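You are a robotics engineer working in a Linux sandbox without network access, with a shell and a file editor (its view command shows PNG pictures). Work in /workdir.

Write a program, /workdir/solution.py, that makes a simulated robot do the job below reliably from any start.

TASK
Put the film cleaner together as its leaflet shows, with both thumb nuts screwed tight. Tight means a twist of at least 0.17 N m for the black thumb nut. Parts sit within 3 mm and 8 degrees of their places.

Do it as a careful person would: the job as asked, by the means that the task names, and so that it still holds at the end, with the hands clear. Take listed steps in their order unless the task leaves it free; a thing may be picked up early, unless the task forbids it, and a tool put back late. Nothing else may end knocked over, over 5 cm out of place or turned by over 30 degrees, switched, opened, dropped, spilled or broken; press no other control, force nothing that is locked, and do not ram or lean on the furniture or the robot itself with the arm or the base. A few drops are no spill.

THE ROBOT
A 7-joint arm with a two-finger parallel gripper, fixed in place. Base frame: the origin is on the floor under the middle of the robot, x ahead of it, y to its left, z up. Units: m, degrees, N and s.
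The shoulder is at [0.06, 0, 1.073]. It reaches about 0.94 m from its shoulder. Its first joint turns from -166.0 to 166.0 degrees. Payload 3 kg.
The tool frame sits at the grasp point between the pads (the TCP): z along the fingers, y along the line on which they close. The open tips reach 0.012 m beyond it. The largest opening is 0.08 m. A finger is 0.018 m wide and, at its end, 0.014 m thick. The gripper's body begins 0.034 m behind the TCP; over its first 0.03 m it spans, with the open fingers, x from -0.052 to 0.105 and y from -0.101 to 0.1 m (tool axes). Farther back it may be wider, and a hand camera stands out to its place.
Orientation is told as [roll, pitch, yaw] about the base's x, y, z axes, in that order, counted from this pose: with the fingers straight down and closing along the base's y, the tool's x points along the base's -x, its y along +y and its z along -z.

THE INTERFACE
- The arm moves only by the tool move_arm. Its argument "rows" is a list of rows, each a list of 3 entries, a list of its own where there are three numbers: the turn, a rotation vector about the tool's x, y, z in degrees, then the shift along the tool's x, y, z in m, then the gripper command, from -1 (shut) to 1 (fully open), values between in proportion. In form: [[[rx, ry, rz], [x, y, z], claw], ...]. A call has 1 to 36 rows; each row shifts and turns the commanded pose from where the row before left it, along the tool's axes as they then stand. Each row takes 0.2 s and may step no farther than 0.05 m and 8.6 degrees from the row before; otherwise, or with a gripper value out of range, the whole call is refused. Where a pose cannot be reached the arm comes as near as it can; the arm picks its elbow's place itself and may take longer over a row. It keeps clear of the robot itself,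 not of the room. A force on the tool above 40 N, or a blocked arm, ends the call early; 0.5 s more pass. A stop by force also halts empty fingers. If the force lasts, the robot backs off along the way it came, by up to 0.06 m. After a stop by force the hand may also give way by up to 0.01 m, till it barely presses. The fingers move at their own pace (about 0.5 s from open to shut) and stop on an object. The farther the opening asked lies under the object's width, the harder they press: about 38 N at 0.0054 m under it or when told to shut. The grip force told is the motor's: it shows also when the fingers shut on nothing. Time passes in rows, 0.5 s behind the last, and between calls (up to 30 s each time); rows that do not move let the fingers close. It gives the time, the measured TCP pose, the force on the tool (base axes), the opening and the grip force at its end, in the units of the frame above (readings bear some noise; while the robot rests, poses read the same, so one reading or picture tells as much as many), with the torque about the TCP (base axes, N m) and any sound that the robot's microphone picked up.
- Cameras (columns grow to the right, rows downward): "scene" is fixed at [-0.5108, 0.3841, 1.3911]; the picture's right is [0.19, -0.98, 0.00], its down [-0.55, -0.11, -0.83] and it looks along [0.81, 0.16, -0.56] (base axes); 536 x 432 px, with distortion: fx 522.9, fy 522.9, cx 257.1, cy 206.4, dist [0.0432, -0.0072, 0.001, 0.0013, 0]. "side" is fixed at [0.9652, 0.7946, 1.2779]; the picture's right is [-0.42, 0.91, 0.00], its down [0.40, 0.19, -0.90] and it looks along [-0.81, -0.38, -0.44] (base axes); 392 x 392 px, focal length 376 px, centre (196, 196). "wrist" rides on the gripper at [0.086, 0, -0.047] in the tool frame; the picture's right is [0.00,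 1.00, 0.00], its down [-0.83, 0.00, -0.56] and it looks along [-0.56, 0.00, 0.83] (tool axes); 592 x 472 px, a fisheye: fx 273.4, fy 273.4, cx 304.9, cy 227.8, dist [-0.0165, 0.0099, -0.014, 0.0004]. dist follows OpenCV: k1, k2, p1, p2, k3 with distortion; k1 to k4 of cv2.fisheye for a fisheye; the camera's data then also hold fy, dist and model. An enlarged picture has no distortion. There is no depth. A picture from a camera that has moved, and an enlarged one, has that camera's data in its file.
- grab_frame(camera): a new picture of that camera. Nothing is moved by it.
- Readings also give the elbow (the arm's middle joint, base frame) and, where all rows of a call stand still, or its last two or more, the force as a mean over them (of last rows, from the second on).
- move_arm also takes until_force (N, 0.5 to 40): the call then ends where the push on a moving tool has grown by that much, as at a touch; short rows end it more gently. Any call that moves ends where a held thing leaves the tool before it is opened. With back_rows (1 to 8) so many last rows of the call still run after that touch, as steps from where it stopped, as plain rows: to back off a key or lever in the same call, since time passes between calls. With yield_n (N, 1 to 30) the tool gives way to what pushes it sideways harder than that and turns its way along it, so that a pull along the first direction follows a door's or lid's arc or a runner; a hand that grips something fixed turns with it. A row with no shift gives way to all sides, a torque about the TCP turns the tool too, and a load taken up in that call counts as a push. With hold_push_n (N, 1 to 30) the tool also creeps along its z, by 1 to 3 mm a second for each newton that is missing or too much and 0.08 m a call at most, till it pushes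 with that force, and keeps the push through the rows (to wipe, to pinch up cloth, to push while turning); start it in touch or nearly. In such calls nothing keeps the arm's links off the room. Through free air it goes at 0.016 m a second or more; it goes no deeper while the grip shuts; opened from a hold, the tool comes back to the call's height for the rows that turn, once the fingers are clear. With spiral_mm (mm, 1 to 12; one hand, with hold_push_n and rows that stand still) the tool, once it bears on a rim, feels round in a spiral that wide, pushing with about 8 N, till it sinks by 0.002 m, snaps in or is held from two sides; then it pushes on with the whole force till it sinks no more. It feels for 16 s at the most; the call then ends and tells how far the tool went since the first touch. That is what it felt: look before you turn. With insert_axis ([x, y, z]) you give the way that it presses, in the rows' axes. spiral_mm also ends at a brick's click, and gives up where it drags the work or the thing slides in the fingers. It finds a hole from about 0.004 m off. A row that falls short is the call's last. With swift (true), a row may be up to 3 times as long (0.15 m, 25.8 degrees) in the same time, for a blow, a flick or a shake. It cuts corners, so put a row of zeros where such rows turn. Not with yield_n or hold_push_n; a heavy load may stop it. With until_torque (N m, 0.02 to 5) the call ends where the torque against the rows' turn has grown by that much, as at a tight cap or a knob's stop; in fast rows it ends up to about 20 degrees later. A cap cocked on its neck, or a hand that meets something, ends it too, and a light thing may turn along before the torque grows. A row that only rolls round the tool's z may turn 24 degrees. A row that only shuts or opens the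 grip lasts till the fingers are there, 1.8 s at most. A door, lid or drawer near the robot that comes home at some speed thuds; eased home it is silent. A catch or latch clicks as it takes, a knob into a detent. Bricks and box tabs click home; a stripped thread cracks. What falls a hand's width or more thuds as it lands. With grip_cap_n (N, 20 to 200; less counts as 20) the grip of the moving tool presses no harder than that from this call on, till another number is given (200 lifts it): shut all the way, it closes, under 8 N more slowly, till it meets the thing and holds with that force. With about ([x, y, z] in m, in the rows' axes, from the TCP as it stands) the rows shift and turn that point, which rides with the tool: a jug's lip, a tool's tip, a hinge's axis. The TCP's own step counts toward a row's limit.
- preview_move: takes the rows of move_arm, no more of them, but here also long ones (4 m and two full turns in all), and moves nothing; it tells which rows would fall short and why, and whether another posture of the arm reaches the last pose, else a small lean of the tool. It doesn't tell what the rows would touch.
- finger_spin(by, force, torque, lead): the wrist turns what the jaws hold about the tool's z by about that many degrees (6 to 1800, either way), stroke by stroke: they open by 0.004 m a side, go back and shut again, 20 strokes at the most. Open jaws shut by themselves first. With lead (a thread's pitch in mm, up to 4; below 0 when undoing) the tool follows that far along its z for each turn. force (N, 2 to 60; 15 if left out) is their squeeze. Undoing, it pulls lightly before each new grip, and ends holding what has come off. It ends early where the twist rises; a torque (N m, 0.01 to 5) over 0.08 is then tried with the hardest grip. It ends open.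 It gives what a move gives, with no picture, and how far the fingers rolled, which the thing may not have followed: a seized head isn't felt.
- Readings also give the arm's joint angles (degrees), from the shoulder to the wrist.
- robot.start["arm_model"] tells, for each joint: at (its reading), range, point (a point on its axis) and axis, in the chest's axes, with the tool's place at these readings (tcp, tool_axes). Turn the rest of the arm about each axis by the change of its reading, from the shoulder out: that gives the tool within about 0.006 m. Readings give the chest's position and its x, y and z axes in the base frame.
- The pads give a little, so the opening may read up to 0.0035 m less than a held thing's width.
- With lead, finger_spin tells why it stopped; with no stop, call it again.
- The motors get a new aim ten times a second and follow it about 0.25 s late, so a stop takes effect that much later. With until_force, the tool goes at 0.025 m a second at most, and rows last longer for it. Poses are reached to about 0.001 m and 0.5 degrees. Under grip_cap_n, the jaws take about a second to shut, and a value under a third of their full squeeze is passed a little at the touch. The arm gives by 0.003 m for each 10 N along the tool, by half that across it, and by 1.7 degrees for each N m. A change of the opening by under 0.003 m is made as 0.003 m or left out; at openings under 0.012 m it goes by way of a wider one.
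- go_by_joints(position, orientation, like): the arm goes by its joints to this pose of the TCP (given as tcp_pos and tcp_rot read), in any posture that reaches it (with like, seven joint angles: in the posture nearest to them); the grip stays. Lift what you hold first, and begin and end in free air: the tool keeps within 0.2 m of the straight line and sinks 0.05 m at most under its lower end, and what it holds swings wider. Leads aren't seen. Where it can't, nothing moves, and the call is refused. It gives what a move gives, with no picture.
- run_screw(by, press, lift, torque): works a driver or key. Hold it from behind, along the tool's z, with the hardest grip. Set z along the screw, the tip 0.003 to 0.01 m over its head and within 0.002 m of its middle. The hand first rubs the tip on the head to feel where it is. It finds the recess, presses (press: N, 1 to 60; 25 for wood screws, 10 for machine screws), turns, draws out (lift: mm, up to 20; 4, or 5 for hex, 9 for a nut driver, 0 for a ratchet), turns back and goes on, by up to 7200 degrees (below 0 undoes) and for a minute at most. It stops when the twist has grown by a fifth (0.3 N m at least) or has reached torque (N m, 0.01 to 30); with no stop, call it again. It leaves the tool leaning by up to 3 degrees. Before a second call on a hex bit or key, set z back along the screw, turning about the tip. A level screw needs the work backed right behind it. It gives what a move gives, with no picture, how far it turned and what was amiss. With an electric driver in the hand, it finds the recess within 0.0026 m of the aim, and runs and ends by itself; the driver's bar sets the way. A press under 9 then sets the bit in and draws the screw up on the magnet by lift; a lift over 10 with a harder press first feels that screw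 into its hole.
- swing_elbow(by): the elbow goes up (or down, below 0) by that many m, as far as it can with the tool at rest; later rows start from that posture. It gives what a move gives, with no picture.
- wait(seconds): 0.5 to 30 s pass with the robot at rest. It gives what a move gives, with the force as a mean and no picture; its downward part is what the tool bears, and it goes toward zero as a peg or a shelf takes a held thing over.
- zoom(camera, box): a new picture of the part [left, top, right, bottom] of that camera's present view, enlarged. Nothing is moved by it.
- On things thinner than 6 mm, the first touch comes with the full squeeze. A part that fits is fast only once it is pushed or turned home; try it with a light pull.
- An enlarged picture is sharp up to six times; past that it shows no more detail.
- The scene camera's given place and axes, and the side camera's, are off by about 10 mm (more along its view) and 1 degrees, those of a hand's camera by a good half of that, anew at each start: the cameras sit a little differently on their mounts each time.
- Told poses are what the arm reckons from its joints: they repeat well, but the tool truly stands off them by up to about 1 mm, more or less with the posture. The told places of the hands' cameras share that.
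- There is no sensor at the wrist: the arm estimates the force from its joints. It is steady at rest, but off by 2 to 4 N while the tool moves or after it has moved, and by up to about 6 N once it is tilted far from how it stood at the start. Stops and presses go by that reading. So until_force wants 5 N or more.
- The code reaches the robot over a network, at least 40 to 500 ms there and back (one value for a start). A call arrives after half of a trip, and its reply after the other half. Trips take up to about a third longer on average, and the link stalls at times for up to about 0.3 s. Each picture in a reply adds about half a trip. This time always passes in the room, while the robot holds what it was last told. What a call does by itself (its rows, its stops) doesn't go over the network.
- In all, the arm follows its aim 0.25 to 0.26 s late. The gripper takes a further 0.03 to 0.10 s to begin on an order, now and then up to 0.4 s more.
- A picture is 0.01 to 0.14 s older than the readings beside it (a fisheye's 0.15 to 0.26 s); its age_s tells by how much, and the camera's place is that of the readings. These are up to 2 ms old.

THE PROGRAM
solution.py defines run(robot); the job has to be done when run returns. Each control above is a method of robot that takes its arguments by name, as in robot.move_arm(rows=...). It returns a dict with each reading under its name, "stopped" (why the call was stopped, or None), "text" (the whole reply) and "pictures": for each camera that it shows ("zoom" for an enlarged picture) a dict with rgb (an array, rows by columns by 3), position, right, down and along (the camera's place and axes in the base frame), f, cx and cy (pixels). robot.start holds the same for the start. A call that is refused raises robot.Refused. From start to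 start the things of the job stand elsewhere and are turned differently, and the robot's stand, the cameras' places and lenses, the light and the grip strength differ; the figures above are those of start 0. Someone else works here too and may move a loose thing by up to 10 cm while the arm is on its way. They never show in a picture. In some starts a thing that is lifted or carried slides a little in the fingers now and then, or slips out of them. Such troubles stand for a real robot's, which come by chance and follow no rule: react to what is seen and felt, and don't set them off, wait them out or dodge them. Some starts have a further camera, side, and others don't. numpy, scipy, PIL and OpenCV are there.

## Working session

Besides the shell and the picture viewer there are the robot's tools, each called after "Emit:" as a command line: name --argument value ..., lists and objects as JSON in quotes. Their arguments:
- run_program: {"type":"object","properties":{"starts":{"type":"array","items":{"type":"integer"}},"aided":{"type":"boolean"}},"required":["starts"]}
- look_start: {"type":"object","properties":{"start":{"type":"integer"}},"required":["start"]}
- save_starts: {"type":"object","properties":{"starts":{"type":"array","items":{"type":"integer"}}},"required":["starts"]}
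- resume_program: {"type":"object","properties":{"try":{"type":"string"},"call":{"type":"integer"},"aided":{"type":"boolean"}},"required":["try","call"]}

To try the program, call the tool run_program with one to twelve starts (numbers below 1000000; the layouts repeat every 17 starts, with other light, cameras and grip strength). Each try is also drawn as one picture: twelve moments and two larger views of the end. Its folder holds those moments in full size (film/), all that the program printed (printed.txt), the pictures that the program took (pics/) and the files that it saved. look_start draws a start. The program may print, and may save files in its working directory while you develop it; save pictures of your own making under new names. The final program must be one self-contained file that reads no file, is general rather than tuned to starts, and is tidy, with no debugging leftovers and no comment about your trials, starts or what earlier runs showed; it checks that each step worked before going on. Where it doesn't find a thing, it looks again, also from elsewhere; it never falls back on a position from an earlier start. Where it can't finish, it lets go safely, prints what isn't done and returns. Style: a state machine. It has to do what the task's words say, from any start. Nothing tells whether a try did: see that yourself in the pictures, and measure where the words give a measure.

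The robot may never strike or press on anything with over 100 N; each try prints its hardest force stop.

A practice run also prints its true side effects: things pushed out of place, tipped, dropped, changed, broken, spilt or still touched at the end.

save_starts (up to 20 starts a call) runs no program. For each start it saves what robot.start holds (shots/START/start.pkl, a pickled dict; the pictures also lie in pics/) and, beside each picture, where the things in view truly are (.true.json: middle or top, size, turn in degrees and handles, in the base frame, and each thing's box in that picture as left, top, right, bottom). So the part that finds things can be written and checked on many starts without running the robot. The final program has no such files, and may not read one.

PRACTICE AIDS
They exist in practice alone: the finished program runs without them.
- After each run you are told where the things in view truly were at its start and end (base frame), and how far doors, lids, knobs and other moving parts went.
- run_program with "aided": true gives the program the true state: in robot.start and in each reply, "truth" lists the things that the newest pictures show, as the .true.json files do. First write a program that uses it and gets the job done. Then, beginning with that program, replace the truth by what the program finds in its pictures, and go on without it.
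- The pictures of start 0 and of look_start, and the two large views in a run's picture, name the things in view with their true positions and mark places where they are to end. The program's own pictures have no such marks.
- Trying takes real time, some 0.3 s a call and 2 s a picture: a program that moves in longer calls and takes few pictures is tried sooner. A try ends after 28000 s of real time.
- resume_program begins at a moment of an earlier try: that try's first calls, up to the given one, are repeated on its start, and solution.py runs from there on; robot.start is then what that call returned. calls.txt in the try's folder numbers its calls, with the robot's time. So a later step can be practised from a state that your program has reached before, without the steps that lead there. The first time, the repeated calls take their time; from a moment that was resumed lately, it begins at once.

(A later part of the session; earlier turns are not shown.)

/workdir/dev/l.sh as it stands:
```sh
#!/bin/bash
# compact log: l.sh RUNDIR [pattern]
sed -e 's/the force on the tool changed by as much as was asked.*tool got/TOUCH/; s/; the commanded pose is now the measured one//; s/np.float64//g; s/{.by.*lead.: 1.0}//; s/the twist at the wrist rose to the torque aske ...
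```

Emit:
run_program --starts '[308,309,314,316,318,321,322,306,307,319,205]' --aided true

```text
start 308: the program ran to its end; ended at 1059 s after 416 calls; force stops 0; side effects: none; picture: runs/039_start308/film.png
truly, at the start (base frame, m): white adhesive roll middle [0.118, -0.555, 0.756], turned 144.0 degrees; blue tacky roll middle [0.223, -0.773, 0.751], turned 50.0 degrees; blue tacky roll middle [0.357, -0.583, 0.752], turned -38.0 degrees; white adhesive roll middle [0.422, -0.525, 0.761], turned -58.0 degrees; red pressure block middle [0.307, -0.692, 0.752], turned -16.0 degrees; red pressure block middle [0.041, -0.668, 0.752], turned 67.0 degrees; yellow bridge middle [0.424, -0.498, 0.744], turned -109.0 degrees; black thumb nut middle [-0.002, -0.596, 0.747], turned -33.0 degrees; black thumb nut middle [0.108, -0.447, 0.747], turned -47.0 degrees
truly, at the end (base frame, m): white adhesive roll middle [0.326, -0.467, 0.77], turned -135.0 degrees; blue tacky roll middle [0.325, -0.468, 0.794], turned 45.0 degrees; blue tacky roll middle [0.325, -0.467, 0.816], turned 45.0 degrees; white adhesive roll middle [0.325, -0.467, 0.84], turned -135.0 degrees; red pressure block middle [0.369, -0.424, 0.856], turned 45.0 degrees; red pressure block middle [0.282, -0.511, 0.856], turned 45.0 degrees; yellow bridge middle [0.325, -0.467, 0.873], turned -135.0 degrees; black thumb nut middle [0.387, -0.404, 0.885], turned 38.0 degrees; black thumb nut middle [0.263, -0.529, 0.885], turned -121.0 degrees; green driver card middle [0.49, -0.317, 0.766], turned -135.0 degrees; green driver card middle [0.514, -0.341, 0.766], turned -135.0 degrees; blue pattern card middle [0.538, -0.366, 0.766], turned -135.0 degrees; green driver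 card middle [0.562, -0.39, 0.766], turned -135.0 degrees; purple blade fuse middle [0.46, -0.269, 0.755], turned -135.0 degrees; green driver card middle [0.586, -0.414, 0.766], turned -135.0 degrees; purple blade fuse middle [0.436, -0.245, 0.755], turned -135.0 degrees
The film cleaner is put together, and both thumb nuts are tight.

start 309: the program ran to its end; ended at 1241 s after 538 calls; force stops 0; side effects: none; picture: runs/039_start309/film.png
truly, at the start (base frame, m): white adhesive roll middle [0.121, 0.556, 0.753], turned -168.0 degrees; blue tacky roll middle [0.515, 0.411, 0.751], turned 38.0 degrees; blue tacky roll middle [0.221, 0.627, 0.751], turned 177.0 degrees; white adhesive roll middle [0.109, 0.445, 0.763], turned 91.0 degrees; red pressure block middle [0.477, 0.58, 0.752], turned 175.0 degrees; red pressure block middle [0.363, 0.351, 0.752], turned 174.0 degrees; yellow bridge middle [0.067, 0.575, 0.744], turned -158.0 degrees; black thumb nut middle [0.382, 0.587, 0.747], turned 167.0 degrees; black thumb nut middle [0.222, 0.516, 0.747], turned 164.0 degrees
truly, at the end (base frame, m): white adhesive roll middle [0.1, 0.46, 0.84], turned 0.0 degrees; blue tacky roll middle [0.1, 0.46, 0.794], turned 0.0 degrees; blue tacky roll middle [0.1, 0.46, 0.816], turned -180.0 degrees; white adhesive roll middle [0.099, 0.46, 0.77], turned 180.0 degrees; red pressure block middle [0.163, 0.459, 0.856], turned 0.0 degrees; red pressure block middle [0.039, 0.461, 0.856], turned 1.0 degrees; yellow bridge middle [0.1, 0.46, 0.873], turned -180.0 degrees; black thumb nut middle [0.012, 0.46, 0.885], turned -162.0 degrees; black thumb nut middle [0.188, 0.46, 0.885], turned 130.0 degrees; green driver card middle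 [-0.122, 0.471, 0.766], turned 0.0 degrees; purple blade fuse middle [-0.135, 0.382, 0.755], turned 0.0 degrees; purple blade fuse middle [-0.135, 0.416, 0.755], turned 0.0 degrees; purple blade fuse middle [-0.135, 0.348, 0.755], turned 0.0 degrees; green driver card middle [-0.122, 0.505, 0.766], turned 0.0 degrees; purple blade fuse middle [-0.135, 0.314, 0.755], turned 0.0 degrees; blue pattern card middle [-0.122, 0.539, 0.766], turned 0.0 degrees
grip: the thumb nut is not seen in the fingers
The film cleaner is put together, and both thumb nuts are tight.

start 314: the program ran to its end; ended at 1480 s after 681 calls; force stops 0; side effects: none; picture: runs/039_start314/film.png
truly, at the start (base frame, m): white adhesive roll middle [0.644, 0.064, 0.762], turned -45.0 degrees; blue tacky roll middle [0.541, -0.025, 0.751], turned -27.0 degrees; blue tacky roll middle [0.526, 0.355, 0.759], turned 26.0 degrees; white adhesive roll middle [0.716, 0.192, 0.755], turned 89.0 degrees; red pressure block middle [0.593, 0.01, 0.752], turned 90.0 degrees; red pressure block middle [0.654, -0.148, 0.752], turned -20.0 degrees; yellow bridge middle [0.56, 0.33, 0.744], turned -53.0 degrees; black thumb nut middle [0.713, -0.023, 0.747], turned 107.0 degrees; black thumb nut middle [0.918, 0.107, 0.747], turned -16.0 degrees
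truly, at the end (base frame, m): white adhesive roll middle [0.502, 0.219, 0.77], turned -45.0 degrees; blue tacky roll middle [0.503, 0.219, 0.794], turned 135.0 degrees; blue tacky roll middle [0.502, 0.219, 0.816], turned -45.0 degrees; white adhesive roll middle [0.502, 0.219, 0.84], turned 135.0 degrees; red pressure block middle [0.459, 0.263, 0.856], turned 135.0 degrees; red pressure block middle [0.547, 0.176, 0.856], turned -45.0 degrees; yellow bridge middle [0.503, 0.218, 0.873], turned 135.0 degrees; black thumb nut middle [0.564, 0.157, 0.885], turned 82.0 degrees; black thumb nut middle [0.44, 0.281, 0.885], turned 132.0 degrees; green driver card middle [0.353, 0.384, 0.766], turned -45.0 degrees; purple blade fuse middle [0.281, 0.33, 0.755], turned -45.0 degrees; purple blade fuse middle [0.305, 0.354, 0.755], turned -45.0 degrees; purple blade fuse middle [0.257, 0.306, 0.755], turned -45.0 degrees; green driver card middle [0.377, 0.408, 0.766], turned -45.0 degrees; purple blade fuse middle [0.233, 0.282, 0.755], turned -45.0 degrees; blue pattern card middle [0.401, 0.432, 0.766], turned -45.0 degrees
seat: the arm stopped: stopped in row 7: the held thing left the tool; the commanded pose is now the measured one
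set down: the arm stopped: stopped in row 29: the held thing left the tool; the commanded pose is now the measured one
set down: the part has left the fingers
grip: the fingers did not close on the thumb nut
The film cleaner is put together, and both thumb nuts are tight.

start 316: the program ran to its end; ended at 1124 s after 454 calls; force stops 0; side effects: none; picture: runs/039_start316/film.png
truly, at the start (base frame, m): white adhesive roll middle [0.332, 0.677, 0.756], turned -92.0 degrees; blue tacky roll middle [0.102, 0.655, 0.756], turned 169.0 degrees; blue tacky roll middle [0.37, 0.415, 0.751], turned 24.0 degrees; white adhesive roll middle [0.134, 0.568, 0.763], turned -92.0 degrees; red pressure block middle [0.492, 0.384, 0.752], turned 156.0 degrees; red pressure block middle [0.224, 0.738, 0.752], turned -17.0 degrees; yellow bridge middle [0.063, 0.666, 0.744], turned -118.0 degrees; black thumb nut middle [0.483, 0.482, 0.747], turned -162.0 degrees; black thumb nut middle [0.225, 0.695, 0.747], turned -160.0 degrees
truly, at the end (base frame, m): white adhesive roll middle [0.15, 0.56, 0.84], turned 0.0 degrees; blue tacky roll middle [0.15, 0.56, 0.816], turned -180.0 degrees; blue tacky roll middle [0.151, 0.56, 0.794], turned 180.0 degrees; white adhesive roll middle [0.149, 0.56, 0.77], turned 180.0 degrees; red pressure block middle [0.088, 0.559, 0.856], turned -180.0 degrees; red pressure block middle [0.211, 0.561, 0.856], turned 180.0 degrees; yellow bridge middle [0.15, 0.56, 0.873], turned 180.0 degrees; black thumb nut middle [0.062, 0.56, 0.885], turned -33.0 degrees; black thumb nut middle [0.238, 0.56, 0.885], turned -114.0 degrees; green driver card middle [-0.072, 0.605, 0.766], turned 0.0 degrees; blue pattern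 card middle [-0.072, 0.639, 0.766], turned 0.0 degrees; green driver card middle [-0.072, 0.571, 0.766], turned 0.0 degrees; green driver card middle [-0.072, 0.673, 0.766], turned 0.0 degrees; green driver card middle [-0.072, 0.707, 0.766], turned 0.0 degrees; purple blade fuse middle [-0.085, 0.516, 0.755], turned 0.0 degrees; purple blade fuse middle [-0.085, 0.482, 0.755], turned 0.0 degrees
The film cleaner is put together, and both thumb nuts are tight.

start 318: the program ran to its end; ended at 1541 s after 645 calls; force stops 0; side effects: none; picture: runs/039_start318/film.png
truly, at the start (base frame, m): white adhesive roll middle [0.26, 0.601, 0.762], turned 0.0 degrees; blue tacky roll middle [0.386, 0.572, 0.754], turned 95.0 degrees; blue tacky roll middle [0.06, 0.469, 0.751], turned 161.0 degrees; white adhesive roll middle [0.152, 0.743, 0.753], turned 123.0 degrees; red pressure block middle [0.414, 0.439, 0.752], turned 110.0 degrees; red pressure block middle [0.417, 0.677, 0.752], turned 36.0 degrees; yellow bridge middle [0.013, 0.743, 0.744], turned -2.0 degrees; black thumb nut middle [0.211, 0.761, 0.747], turned 175.0 degrees; black thumb nut middle [0.362, 0.444, 0.747], turned 44.0 degrees
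truly, at the end (base frame, m): white adhesive roll middle [0.05, 0.61, 0.77], turned 0.0 degrees; blue tacky roll middle [0.051, 0.61, 0.816], turned 180.0 degrees; blue tacky roll middle [0.05, 0.61, 0.794], turned -180.0 degrees; white adhesive roll middle [0.049, 0.61, 0.84], turned -180.0 degrees; red pressure block middle [-0.013, 0.609, 0.856], turned -180.0 degrees; red pressure block middle [0.112, 0.609, 0.856], turned -180.0 degrees; yellow bridge middle [0.049, 0.61, 0.873], turned 0.0 degrees; black thumb nut middle [-0.038, 0.61, 0.885], turned -139.0 degrees; black thumb nut middle [0.138, 0.61, 0.885], turned 130.0 degrees; green driver card middle [-0.172, 0.655, 0.766], turned 0.0 degrees; blue pattern card middle [-0.172, 0.689, 0.766], turned 0.0 degrees; green driver card middle [-0.172, 0.621, 0.766], turned 0.0 degrees; green driver card middle [-0.172, 0.723, 0.766], turned 0.0 degrees; green driver card middle [-0.172, 0.757, 0.766], turned 0.0 degrees; purple blade fuse middle [-0.185, 0.566, 0.755], turned 0.0 degrees; purple blade fuse middle [-0.185, 0.532, 0.755], turned 0.0 degrees
seat: the arm stopped: stopped in row 12: the held thing left the tool; the commanded pose is now the measured one
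seat: the arm stopped: stopped in row 17: the held thing left the tool; the commanded pose is now the measured one
set down: the arm stopped: stopped in row 4: the held thing left the tool; the commanded pose is now the measured one
set down: the arm stopped: stopped in row 21: the held thing left the tool; the commanded pose is now the measured one
The film cleaner is put together, and both thumb nuts are tight.

start 321: the program ran to its end; ended at 1143 s after 464 calls; force stops 0; side effects: none; picture: runs/039_start321/film.png
truly, at the start (base frame, m): white adhesive roll middle [0.045, 0.651, 0.758], turned -60.0 degrees; blue tacky roll middle [0.331, 0.452, 0.753], turned 62.0 degrees; blue tacky roll middle [0.415, 0.707, 0.751], turned 165.0 degrees; white adhesive roll middle [0.431, 0.447, 0.753], turned -92.0 degrees; red pressure block middle [0.5, 0.497, 0.752], turned 93.0 degrees; red pressure block middle [0.471, 0.619, 0.752], turned -154.0 degrees; yellow bridge middle [0.057, 0.702, 0.744], turned 1.0 degrees; black thumb nut middle [0.089, 0.468, 0.747], turned -7.0 degrees; black thumb nut middle [0.398, 0.551, 0.747], turned 108.0 degrees; purple blade fuse middle [-0.135, 0.414, 0.755], turned 0.0 degrees; purple blade fuse middle [-0.135, 0.448, 0.755], turned 0.0 degrees; purple blade fuse middle [-0.135, 0.482, 0.755], turned 0.0 degrees; purple blade fuse middle [-0.135, 0.516, 0.755], turned 0.0 degrees; green driver card middle [-0.122, 0.571, 0.766], turned 0.0 degrees; green driver card middle [-0.122, 0.605, 0.766], turned 0.0 degrees; brass thumb nut middle [-0.225, 0.41, 0.747], turned 0.0 degrees
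truly, at the end (base frame, m): white adhesive roll middle [0.1, 0.56, 0.84], turned 0.0 degrees; blue tacky roll middle [0.101, 0.56, 0.816], turned -180.0 degrees; blue tacky roll middle [0.099, 0.56, 0.794], turned 0.0 degrees; white adhesive roll middle [0.1, 0.56, 0.77], turned 0.0 degrees; red pressure block middle [0.038, 0.561, 0.856], turned -180.0 degrees; red pressure block middle [0.162, 0.559, 0.856], turned 0.0 degrees; yellow bridge middle [0.101, 0.56, 0.873], turned -180.0 degrees; black thumb nut middle [0.188, 0.56, 0.885], turned 7.0 degrees; black thumb nut middle [0.012, 0.56, 0.885], turned 53.0 degrees; green driver card middle [-0.122, 0.605, 0.766], turned 0.0 degrees; blue pattern card middle [-0.122, 0.639, 0.766], turned 0.0 degrees; green driver card middle [-0.122, 0.571, 0.766], turned 0.0 degrees; green driver card middle [-0.122, 0.673, 0.766], turned 0.0 degrees; green driver card middle [-0.122, 0.707, 0.766], turned 0.0 degrees; purple blade fuse middle [-0.135, 0.516, 0.755], turned 0.0 degrees; purple blade fuse middle [-0.135, 0.482, 0.755], turned 0.0 degrees
approach: the thumb nut is not where it was
The film cleaner is put together, and both thumb nuts are tight.

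start 322: the program ran to its end; ended at 1010 s after 425 calls; force stops 0; side effects: none; picture: runs/039_start322/film.png
truly, at the start (base frame, m): white adhesive roll middle [0.31, 0.501, 0.762], turned 0.0 degrees; blue tacky roll middle [0.464, 0.435, 0.751], turned 56.0 degrees; blue tacky roll middle [0.127, 0.615, 0.759], turned 161.0 degrees; white adhesive roll middle [0.31, 0.597, 0.762], turned 0.0 degrees; red pressure block middle [0.21, 0.352, 0.752], turned 79.0 degrees; red pressure block middle [0.489, 0.63, 0.752], turned 1.0 degrees; yellow bridge middle [0.052, 0.652, 0.744], turned 153.0 degrees; black thumb nut middle [0.238, 0.662, 0.747], turned 19.0 degrees; black thumb nut middle [0.471, 0.33, 0.747], turned -24.0 degrees
truly, at the end (base frame, m): white adhesive roll middle [0.1, 0.51, 0.84], turned 0.0 degrees; blue tacky roll middle [0.1, 0.51, 0.794], turned 180.0 degrees; blue tacky roll middle [0.101, 0.51, 0.816], turned -180.0 degrees; white adhesive roll middle [0.101, 0.51, 0.77], turned 0.0 degrees; red pressure block middle [0.163, 0.511, 0.856], turned -180.0 degrees; red pressure block middle [0.039, 0.51, 0.856], turned 180.0 degrees; yellow bridge middle [0.1, 0.51, 0.873], turned 180.0 degrees; black thumb nut middle [0.012, 0.51, 0.885], turned 84.0 degrees; black thumb nut middle [0.188, 0.51, 0.885], turned 73.0 degrees; green driver card middle [-0.122, 0.521, 0.766], turned 0.0 degrees; purple blade fuse middle [-0.135, 0.432, 0.755], turned 0.0 degrees; purple blade fuse middle [-0.135, 0.398, 0.755], turned 0.0 degrees; purple blade fuse middle [-0.135, 0.466, 0.755], turned 0.0 degrees; purple blade fuse middle [-0.135, 0.364, 0.755], turned 0.0 degrees; green driver card middle [-0.122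, 0.555, 0.766], turned 0.0 degrees; blue pattern card middle [-0.122, 0.589, 0.766], turned 0.0 degrees
The film cleaner is put together, and both thumb nuts are tight.

start 306: the program ran to its end; ended at 1917 s after 813 calls; force stops 0; side effects: none; picture: runs/039_start306/film.png
truly, at the start (base frame, m): white adhesive roll middle [0.416, 0.41, 0.753], turned 164.0 degrees; blue tacky roll middle [0.205, 0.491, 0.751], turned 61.0 degrees; blue tacky roll middle [0.046, 0.614, 0.751], turned -174.0 degrees; white adhesive roll middle [0.262, 0.729, 0.753], turned 165.0 degrees; red pressure block middle [0.132, 0.715, 0.752], turned -130.0 degrees; red pressure block middle [0.411, 0.763, 0.752], turned -79.0 degrees; yellow bridge middle [0.103, 0.648, 0.744], turned 8.0 degrees; black thumb nut middle [0.242, 0.405, 0.747], turned -66.0 degrees; black thumb nut middle [0.367, 0.695, 0.747], turned 90.0 degrees; green driver card middle [-0.122, 0.571, 0.766], turned 0.0 degrees; green driver card middle [-0.122, 0.605, 0.766], turned 0.0 degrees; blue pattern card middle [-0.122, 0.639, 0.766], turned 0.0 degrees; purple blade fuse middle [-0.135, 0.516, 0.755], turned 0.0 degrees; purple blade fuse middle [-0.135, 0.482, 0.755], turned 0.0 degrees; purple blade fuse middle [-0.135, 0.448, 0.755], turned 0.0 degrees; green driver card middle [-0.122, 0.673, 0.766], turned 0.0 degrees
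truly, at the end (base frame, m): white adhesive roll middle [0.099, 0.56, 0.77], turned -180.0 degrees; blue tacky roll middle [0.1, 0.56, 0.794], turned -180.0 degrees; blue tacky roll middle [0.1, 0.56, 0.816], turned -180.0 degrees; white adhesive roll middle [0.1, 0.56, 0.84], turned -180.0 degrees; red pressure block middle [0.038, 0.561, 0.856], turned 0.0 degrees; red pressure block middle [0.162, 0.561, 0.856], turned -180.0 degrees; yellow bridge middle [0.099, 0.56, 0.873], turned 180.0 degrees; black thumb nut middle [0.217, 0.543, 0.751], turned 134.0 degrees; black thumb nut middle [0.012, 0.56, 0.885], turned 153.0 degrees; green driver card middle [-0.122, 0.571, 0.766], turned 0.0 degrees; purple blade fuse middle [-0.135, 0.448, 0.755], turned 0.0 degrees; purple blade fuse middle [-0.135, 0.414, 0.755], turned 0.0 degrees; purple blade fuse middle [-0.135, 0.482, 0.755], turned 0.0 degrees; purple blade fuse middle [-0.135, 0.516, 0.755], turned 0.0 degrees
approach: the blue roll is not where it was
seat: the arm stopped: stopped in row 6: the held thing left the tool; the commanded pose is now the measured one
seat: the arm stopped: stopped in row 19: the held thing left the tool; the commanded pose is now the measured one
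seat: the arm stopped: stopped in row 14: the held thing left the tool; the commanded pose is now the measured one
examine: the thumb nut is not where it was
plan: there is no way to take the thumb nut
plan: there is no way to take the thumb nut
plan: there is no way to take the thumb nut
grip: the hand met something on its way to the thumb nut
plan: there is no way to take the thumb nut
approach: the thumb nut is not where it was
plan: there is no way to take the thumb nut
grip: the hand met something on its way to the thumb nut
plan: there is no way to take the thumb nut
plan: there is no way to take the thumb nut
plan: there is no way to take the thumb nut
plan: there is no way to take the thumb nut
plan: there is no way to take the thumb nut
Not done: thumb nut

start 307: the program ran to its end; ended at 1505 s after 572 calls; force stops 0; side effects: none; picture: runs/039_start307/film.png
truly, at the start (base frame, m): white adhesive roll middle [0.51, 0.451, 0.762], turned 0.0 degrees; blue tacky roll middle [0.569, 0.294, 0.751], turned 1.0 degrees; blue tacky roll middle [0.231, 0.546, 0.751], turned -37.0 degrees; white adhesive roll middle [0.398, 0.594, 0.753], turned -134.0 degrees; red pressure block middle [0.422, 0.504, 0.752], turned -171.0 degrees; red pressure block middle [0.651, 0.594, 0.752], turned 108.0 degrees; yellow bridge middle [0.234, 0.582, 0.744], turned 145.0 degrees; black thumb nut middle [0.513, 0.604, 0.747], turned -78.0 degrees; black thumb nut middle [0.414, 0.362, 0.747], turned 135.0 degrees; green driver card middle [0.078, 0.505, 0.766], turned 0.0 degrees; green driver card middle [0.078, 0.471, 0.766], turned 0.0 degrees; blue pattern card middle [0.078, 0.539, 0.766], turned 0.0 degrees; green driver card middle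 [0.078, 0.573, 0.766], turned 0.0 degrees; green driver card middle [0.078, 0.607, 0.766], turned 0.0 degrees; purple blade fuse middle [0.065, 0.416, 0.755], turned 0.0 degrees; purple blade fuse middle [0.065, 0.382, 0.755], turned 0.0 degrees
truly, at the end (base frame, m): white adhesive roll middle [0.3, 0.46, 0.84], turned 0.0 degrees; blue tacky roll middle [0.301, 0.46, 0.794], turned 0.0 degrees; blue tacky roll middle [0.3, 0.46, 0.816], turned 0.0 degrees; white adhesive roll middle [0.3, 0.46, 0.77], turned 180.0 degrees; red pressure block middle [0.238, 0.461, 0.856], turned -180.0 degrees; red pressure block middle [0.362, 0.461, 0.856], turned 0.0 degrees; yellow bridge middle [0.3, 0.46, 0.873], turned -180.0 degrees; black thumb nut middle [0.212, 0.46, 0.885], turned -35.0 degrees; black thumb nut middle [0.388, 0.46, 0.885], turned 153.0 degrees; green driver card middle [0.078, 0.471, 0.766], turned 0.0 degrees; green driver card middle [0.078, 0.505, 0.766], turned 0.0 degrees; purple blade fuse middle [0.065, 0.382, 0.755], turned 0.0 degrees; purple blade fuse middle [0.065, 0.416, 0.755], turned 0.0 degrees; film cleaner leaflet middle [0.38, 0.769, 0.873], turned 0.0 degrees; purple blade fuse middle [0.065, 0.348, 0.755], turned 0.0 degrees; blue pattern card middle [0.078, 0.539, 0.766], turned 0.0 degrees
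The film cleaner is put together, and both thumb nuts are tight.

start 319: the program ran to its end; ended at 1313 s after 556 calls; force stops 0; side effects: none; picture: runs/039_start319/film.png
truly, at the start (base frame, m): white adhesive roll middle [0.495, 0.207, 0.753], turned -166.0 degrees; blue tacky roll middle [0.44, 0.436, 0.755], turned 179.0 degrees; blue tacky roll middle [0.561, 0.481, 0.751], turned 137.0 degrees; white adhesive roll middle [0.74, 0.178, 0.756], turned -113.0 degrees; red pressure block middle [0.892, 0.226, 0.752], turned 95.0 degrees; red pressure block middle [0.567, 0.015, 0.752], turned 18.0 degrees; yellow bridge middle [0.494, 0.448, 0.744], turned -42.0 degrees; black thumb nut middle [0.6, 0.32, 0.747], turned 122.0 degrees; black thumb nut middle [0.511, 0.039, 0.747], turned -167.0 degrees
truly, at the end (base frame, m): white adhesive roll middle [0.468, 0.325, 0.77], turned -45.0 degrees; blue tacky roll middle [0.467, 0.325, 0.794], turned 135.0 degrees; blue tacky roll middle [0.466, 0.326, 0.816], turned -45.0 degrees; white adhesive roll middle [0.467, 0.325, 0.84], turned -45.0 degrees; red pressure block middle [0.51, 0.28, 0.856], turned -45.0 degrees; red pressure block middle [0.423, 0.368, 0.856], turned 135.0 degrees; yellow bridge middle [0.467, 0.325, 0.873], turned -45.0 degrees; black thumb nut middle [0.529, 0.263, 0.885], turned 112.0 degrees; black thumb nut middle [0.405, 0.387, 0.885], turned -167.0 degrees; green driver card middle [0.342, 0.514, 0.766], turned -45.0 degrees; blue pattern card middle [0.366, 0.538, 0.766], turned -45.0 degrees; green driver card middle [0.318, 0.49, 0.766], turned -45.0 degrees; green driver card middle [0.39, 0.562, 0.766], turned -45.0 degrees; green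 driver card middle [0.414, 0.586, 0.766], turned -45.0 degrees; purple blade fuse middle [0.27, 0.46, 0.755], turned -45.0 degrees; purple blade fuse middle [0.245, 0.436, 0.755], turned -45.0 degrees
The film cleaner is put together, and both thumb nuts are tight.

start 205: the program ran to its end; ended at 1104 s after 449 calls; force stops 0; side effects: none; picture: runs/039_start205/film.png
truly, at the start (base frame, m): white adhesive roll middle [0.51, 0.451, 0.762], turned 0.0 degrees; blue tacky roll middle [0.569, 0.294, 0.751], turned 1.0 degrees; blue tacky roll middle [0.231, 0.546, 0.751], turned -37.0 degrees; white adhesive roll middle [0.398, 0.594, 0.753], turned -134.0 degrees; red pressure block middle [0.422, 0.504, 0.752], turned -171.0 degrees; red pressure block middle [0.651, 0.594, 0.752], turned 108.0 degrees; yellow bridge middle [0.234, 0.582, 0.744], turned 145.0 degrees; black thumb nut middle [0.513, 0.604, 0.747], turned -78.0 degrees; black thumb nut middle [0.414, 0.362, 0.747], turned 135.0 degrees; blue pattern card middle [0.078, 0.539, 0.766], turned 0.0 degrees; green driver card middle [0.078, 0.505, 0.766], turned 0.0 degrees; green driver card middle [0.078, 0.573, 0.766], turned 0.0 degrees; green driver card middle [0.078, 0.471, 0.766], turned 0.0 degrees; green driver card middle [0.078, 0.607, 0.766], turned 0.0 degrees; purple blade fuse middle [0.065, 0.416, 0.755], turned 0.0 degrees; purple blade fuse middle [0.065, 0.382, 0.755], turned 0.0 degrees
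truly, at the end (base frame, m): white adhesive roll middle [0.301, 0.46, 0.84], turned 0.0 degrees; blue tacky roll middle [0.299, 0.46, 0.794], turned 0.0 degrees; blue tacky roll middle [0.301, 0.46, 0.816], turned -180.0 degrees; white adhesive roll middle [0.3, 0.46, 0.77], turned 0.0 degrees; red pressure block middle [0.363, 0.461, 0.856], turned -180.0 degrees; red pressure block middle [0.237, 0.459, 0.856], turned 0.0 degrees; yellow bridge middle [0.3, 0.46, 0.873], turned 180.0 degrees; black thumb nut middle [0.212, 0.46, 0.885], turned -42.0 degrees; black thumb nut middle [0.388, 0.46, 0.885], turned 147.0 degrees; green driver card middle [0.078, 0.471, 0.766], turned 0.0 degrees; green driver card middle [0.078, 0.505, 0.766], turned 0.0 degrees; purple blade fuse middle [0.065, 0.382, 0.755], turned 0.0 degrees; purple blade fuse middle [0.065, 0.416, 0.755], turned 0.0 degrees; purple blade fuse middle [0.065, 0.348, 0.755], turned 0.0 degrees; purple blade fuse middle [0.065, 0.314, 0.755], turned 0.0 degrees; blue pattern card middle [0.078, 0.539, 0.766], turned 0.0 degrees
The film cleaner is put together, and both thumb nuts are tight.
```

```bash
cd /workdir; bash dev/l.sh runs/039_start306 'task|!!|lie|found|> move|held|near' 200 | tail -62 | sed -E 's/found ([0-9]) in ([0-9]) views [0-9.]+s:/found/; s/Setback//'
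```

```text
[554 1303] near 0.94 moved [ 0.2 0.4 -0.2] 2.9 ERR [-0.3 -0.2 -0.0] dyaw 2.4 ttilt 0
[558 1309] held 0.90 moved [ 0.2 -0.1 0.1] rot [-0.1 -0.4 0.1] gap 0.0216 31.7 ERR [ 0.8 0.4 -0.9] dyaw 5.4 ttilt 0
[560 1316] > move_arm {} stopped in row 14: the held thing left the tool F [1.8, 1.1, -1.7] gap 0.0 tcp [104.4 -49.6 162.4]
[560 1316] !! ('the arm stopped: stopped in row 14: the held thing left the tool')
[571 1336] found black [112 -27 7]
[575 1345] lie 0.91 rank 2 [117.9 -29.5 10.8] yaw 123.1 xz 11.1 tilt 89.7 ERR [-0.3 -0.6 -0.9] dyaw -0.8 ttilt 90 1.2s
[575 1345] task black seats=False cost 26.2 play 0 w 0 hold [-27.5 10.4 -17.3] tool [119.2 -63.3 15.6] z[-25.9 -0.0 -96.6] cam 0 SHOVE [-0.0 24.0 0.0] 4.5s
[579 1358] near 0.94 moved [-0.8 -0.1 0.4] 1.1 ERR [-1.1 -0.7 -0.6] dyaw 0.4 ttilt 90
[581 1361] near 0.91 moved [-0.0 -0.3 1.3] 1.1 ERR [-0.4 -0.9 0.3] dyaw 0.4 ttilt 90
[595 1389] found black [132 85 7]
[600 1408] lie 0.39 rank 1 [129.8 86.3 8.7] yaw 107.6 xz 10.8 tilt 46.3 ERR [ 12.5 103.2 -3.0] dyaw 3.7 ttilt 90 1.2s
[600 1408] !! ('the thumb nut is not where it was')
[611 1431] found black [109 -14 7]
[617 1452] lie 0.95 rank 2 [116.4 -16.7 11.5] yaw 133.6 xz 8.9 tilt 90.0 ERR [-0.9 0.2 -0.2] dyaw -0.3 ttilt 90 1.2s
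[617 1452] !! ('there is no way to take the thumb nut')
[627 1475] found black [115 -14 7]
[631 1488] lie 0.95 rank 2 [116.5 -16.7 11.7] yaw 133.8 xz 8.7 tilt 90.1 ERR [-0.8 0.3 -0.1] dyaw -0.1 ttilt 90 1.3s
[631 1488] !! ('there is no way to take the thumb nut')
[641 1509] found black [113 -13 7]
[646 1525] lie 0.90 rank 2 [116.5 -16.9 11.7] yaw 134.8 xz 11.0 tilt 90.4 ERR [-0.8 0.0 -0.1] dyaw 0.9 ttilt 90 1.2s
[646 1525] !! ('there is no way to take the thumb nut')
[656 1546] found black [136 -56 7]
[660 1561] lie 0.40 rank 1 [133.3 -50.6 7.3] yaw 95.0 xz 11.6 tilt 48.6 ERR [ 16.0 -33.7 -4.4] dyaw -8.9 ttilt 90 1.1s
[660 1561] task black seats=False cost 7.8 play 16 w 23 hold [ 2.8 10.4 4.0] tool [129.2 -50.3 18.1] z[-11.4 1.7 -99.3] cam 175 1.0s
[664 1569] near 0.53 moved [0.6 2.3 0.0] 4.2 ERR [ 16.6 -31.3 -4.4] dyaw -4.7 ttilt 90
[666 1571] near 0.54 moved [-1.3 2.4 -0.2] 0.4 ERR [ 14.7 -31.2 -4.6] dyaw -9.3 ttilt 90
[667 1575] > move_arm {'until_force': 9} stopped in row 9: TOUCH F [2.0, 1.5, 0.2] gap 0.0392 tcp [130.4 -47.6 33.6]
[667 1575] !! ('the hand met something on its way to the thumb nut')
[678 1594] found black [112 -12 7]
[683 1610] lie 0.94 rank 2 [116.7 -16.8 11.4] yaw 133.2 xz 10.7 tilt 89.8 ERR [-0.6 0.1 -0.4] dyaw -0.7 ttilt 90 1.2s
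[683 1610] !! ('there is no way to take the thumb nut')
[693 1631] found black [133 26 7]
[697 1644] lie 0.42 rank 1 [129.5 23.4 9.7] yaw 105.5 xz 13.1 tilt 46.8 ERR [12.2 40.4 -2.0] dyaw 1.7 ttilt 90 1.1s
[697 1644] task black seats=False cost 7.7 play 9 w 23 hold [2.5 9.5 8.6] tool [129.1 22.9 22.7] z[-48.2 -0.7 -87.6] cam 6 0.5s
[701 1653] near 0.35 moved [-0.9 -4.0 0.1] 3.9 ERR [11.3 36.4 -2.0] dyaw 5.6 ttilt 90
[703 1656] near 0.17 moved [-0.1 0.0 -0.0] 4.0 ERR [12.1 40.4 -2.1] dyaw 5.6 ttilt 90
[703 1656] !! ('the thumb nut is not where it was')
[714 1677] found black [115 -14 7]
[718 1690] lie 0.93 rank 2 [116.8 -16.7 11.4] yaw 133.7 xz 9.8 tilt 90.2 ERR [-0.6 0.3 -0.3] dyaw -0.2 ttilt 90 0.9s
[718 1690] !! ('there is no way to take the thumb nut')
[728 1712] found black [134 -53 7]
[732 1721] lie 0.42 rank 2 [139.1 -50.3 11.3] yaw -84.9 xz 14.1 tilt 91.3 ERR [ 21.7 -33.3 -0.5] dyaw -8.7 ttilt 90 1.1s
[732 1721] task black seats=False cost 11.6 play 16 w 24 hold [0.7 2.6 8.9] tool [130.2 -51.2 13.8] z[ -3.2 1.8 -99.9] cam 179 1.7s
[736 1730] near 0.39 moved [2.3 1.3 0.1] 2.2 ERR [ 24.0 -32.0 -0.4] dyaw -6.6 ttilt 90
[738 1732] near 0.41 moved [-0.8 1.0 -0.1] 1.8 ERR [ 21.0 -32.3 -0.5] dyaw -6.9 ttilt 90
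[739 1735] > move_arm {'until_force': 9} stopped in row 7: TOUCH F [1.3, 0.5, 1.4] gap 0.0398 tcp [132.8 -50.4 33.8]
[739 1735] !! ('the hand met something on its way to the thumb nut')
[750 1754] found black [115 -14 7]
[754 1768] lie 0.93 rank 2 [116.8 -16.9 11.4] yaw 133.8 xz 8.9 tilt 90.1 ERR [-0.6 0.0 -0.3] dyaw -0.1 ttilt 90 1.2s
[754 1768] !! ('there is no way to take the thumb nut')
[764 1790] found black [108 -13 7]
[768 1804] lie 0.94 rank 2 [116.6 -16.5 11.3] yaw 133.1 xz 10.6 tilt 90.0 ERR [-0.7 0.5 -0.4] dyaw -0.8 ttilt 90 1.0s
[768 1804] !! ('there is no way to take the thumb nut')
[778 1826] found black [114 -14 7]
[782 1836] lie 0.94 rank 2 [116.6 -17.4 12.2] yaw 135.1 xz 12.3 tilt 90.2 ERR [-0.7 -0.5 0.4] dyaw 1.3 ttilt 90 0.9s
[782 1836] !! ('there is no way to take the thumb nut')
[792 1858] found black [113 -14 7]
[797 1872] lie 0.93 rank 2 [117.0 -16.6 11.5] yaw 133.2 xz 11.5 tilt 89.4 ERR [-0.4 0.4 -0.2] dyaw -0.7 ttilt 90 0.9s
[797 1872] !! ('there is no way to take the thumb nut')
[807 1891] found black [114 -13 7]
[811 1906] lie 0.89 rank 2 [116.6 -16.6 11.7] yaw 133.9 xz 8.9 tilt 90.3 ERR [-0.7 0.3 -0.1] dyaw 0.0 ttilt 90 1.2s
[811 1906] !! ('there is no way to take the thumb nut')
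```

```bash
cd /workdir; ls; wc -l src/*.py
```

```text
dev
pics
runs
shots
solution.py
src
start0
   221 src/a_geom.py
   184 src/b_models.py
   145 src/c_view.py
   108 src/d0_fit.py
   336 src/d1_find.py
   208 src/e_arm.py
   417 src/f_plan.py
   570 src/g_job.py
  2189 total
```

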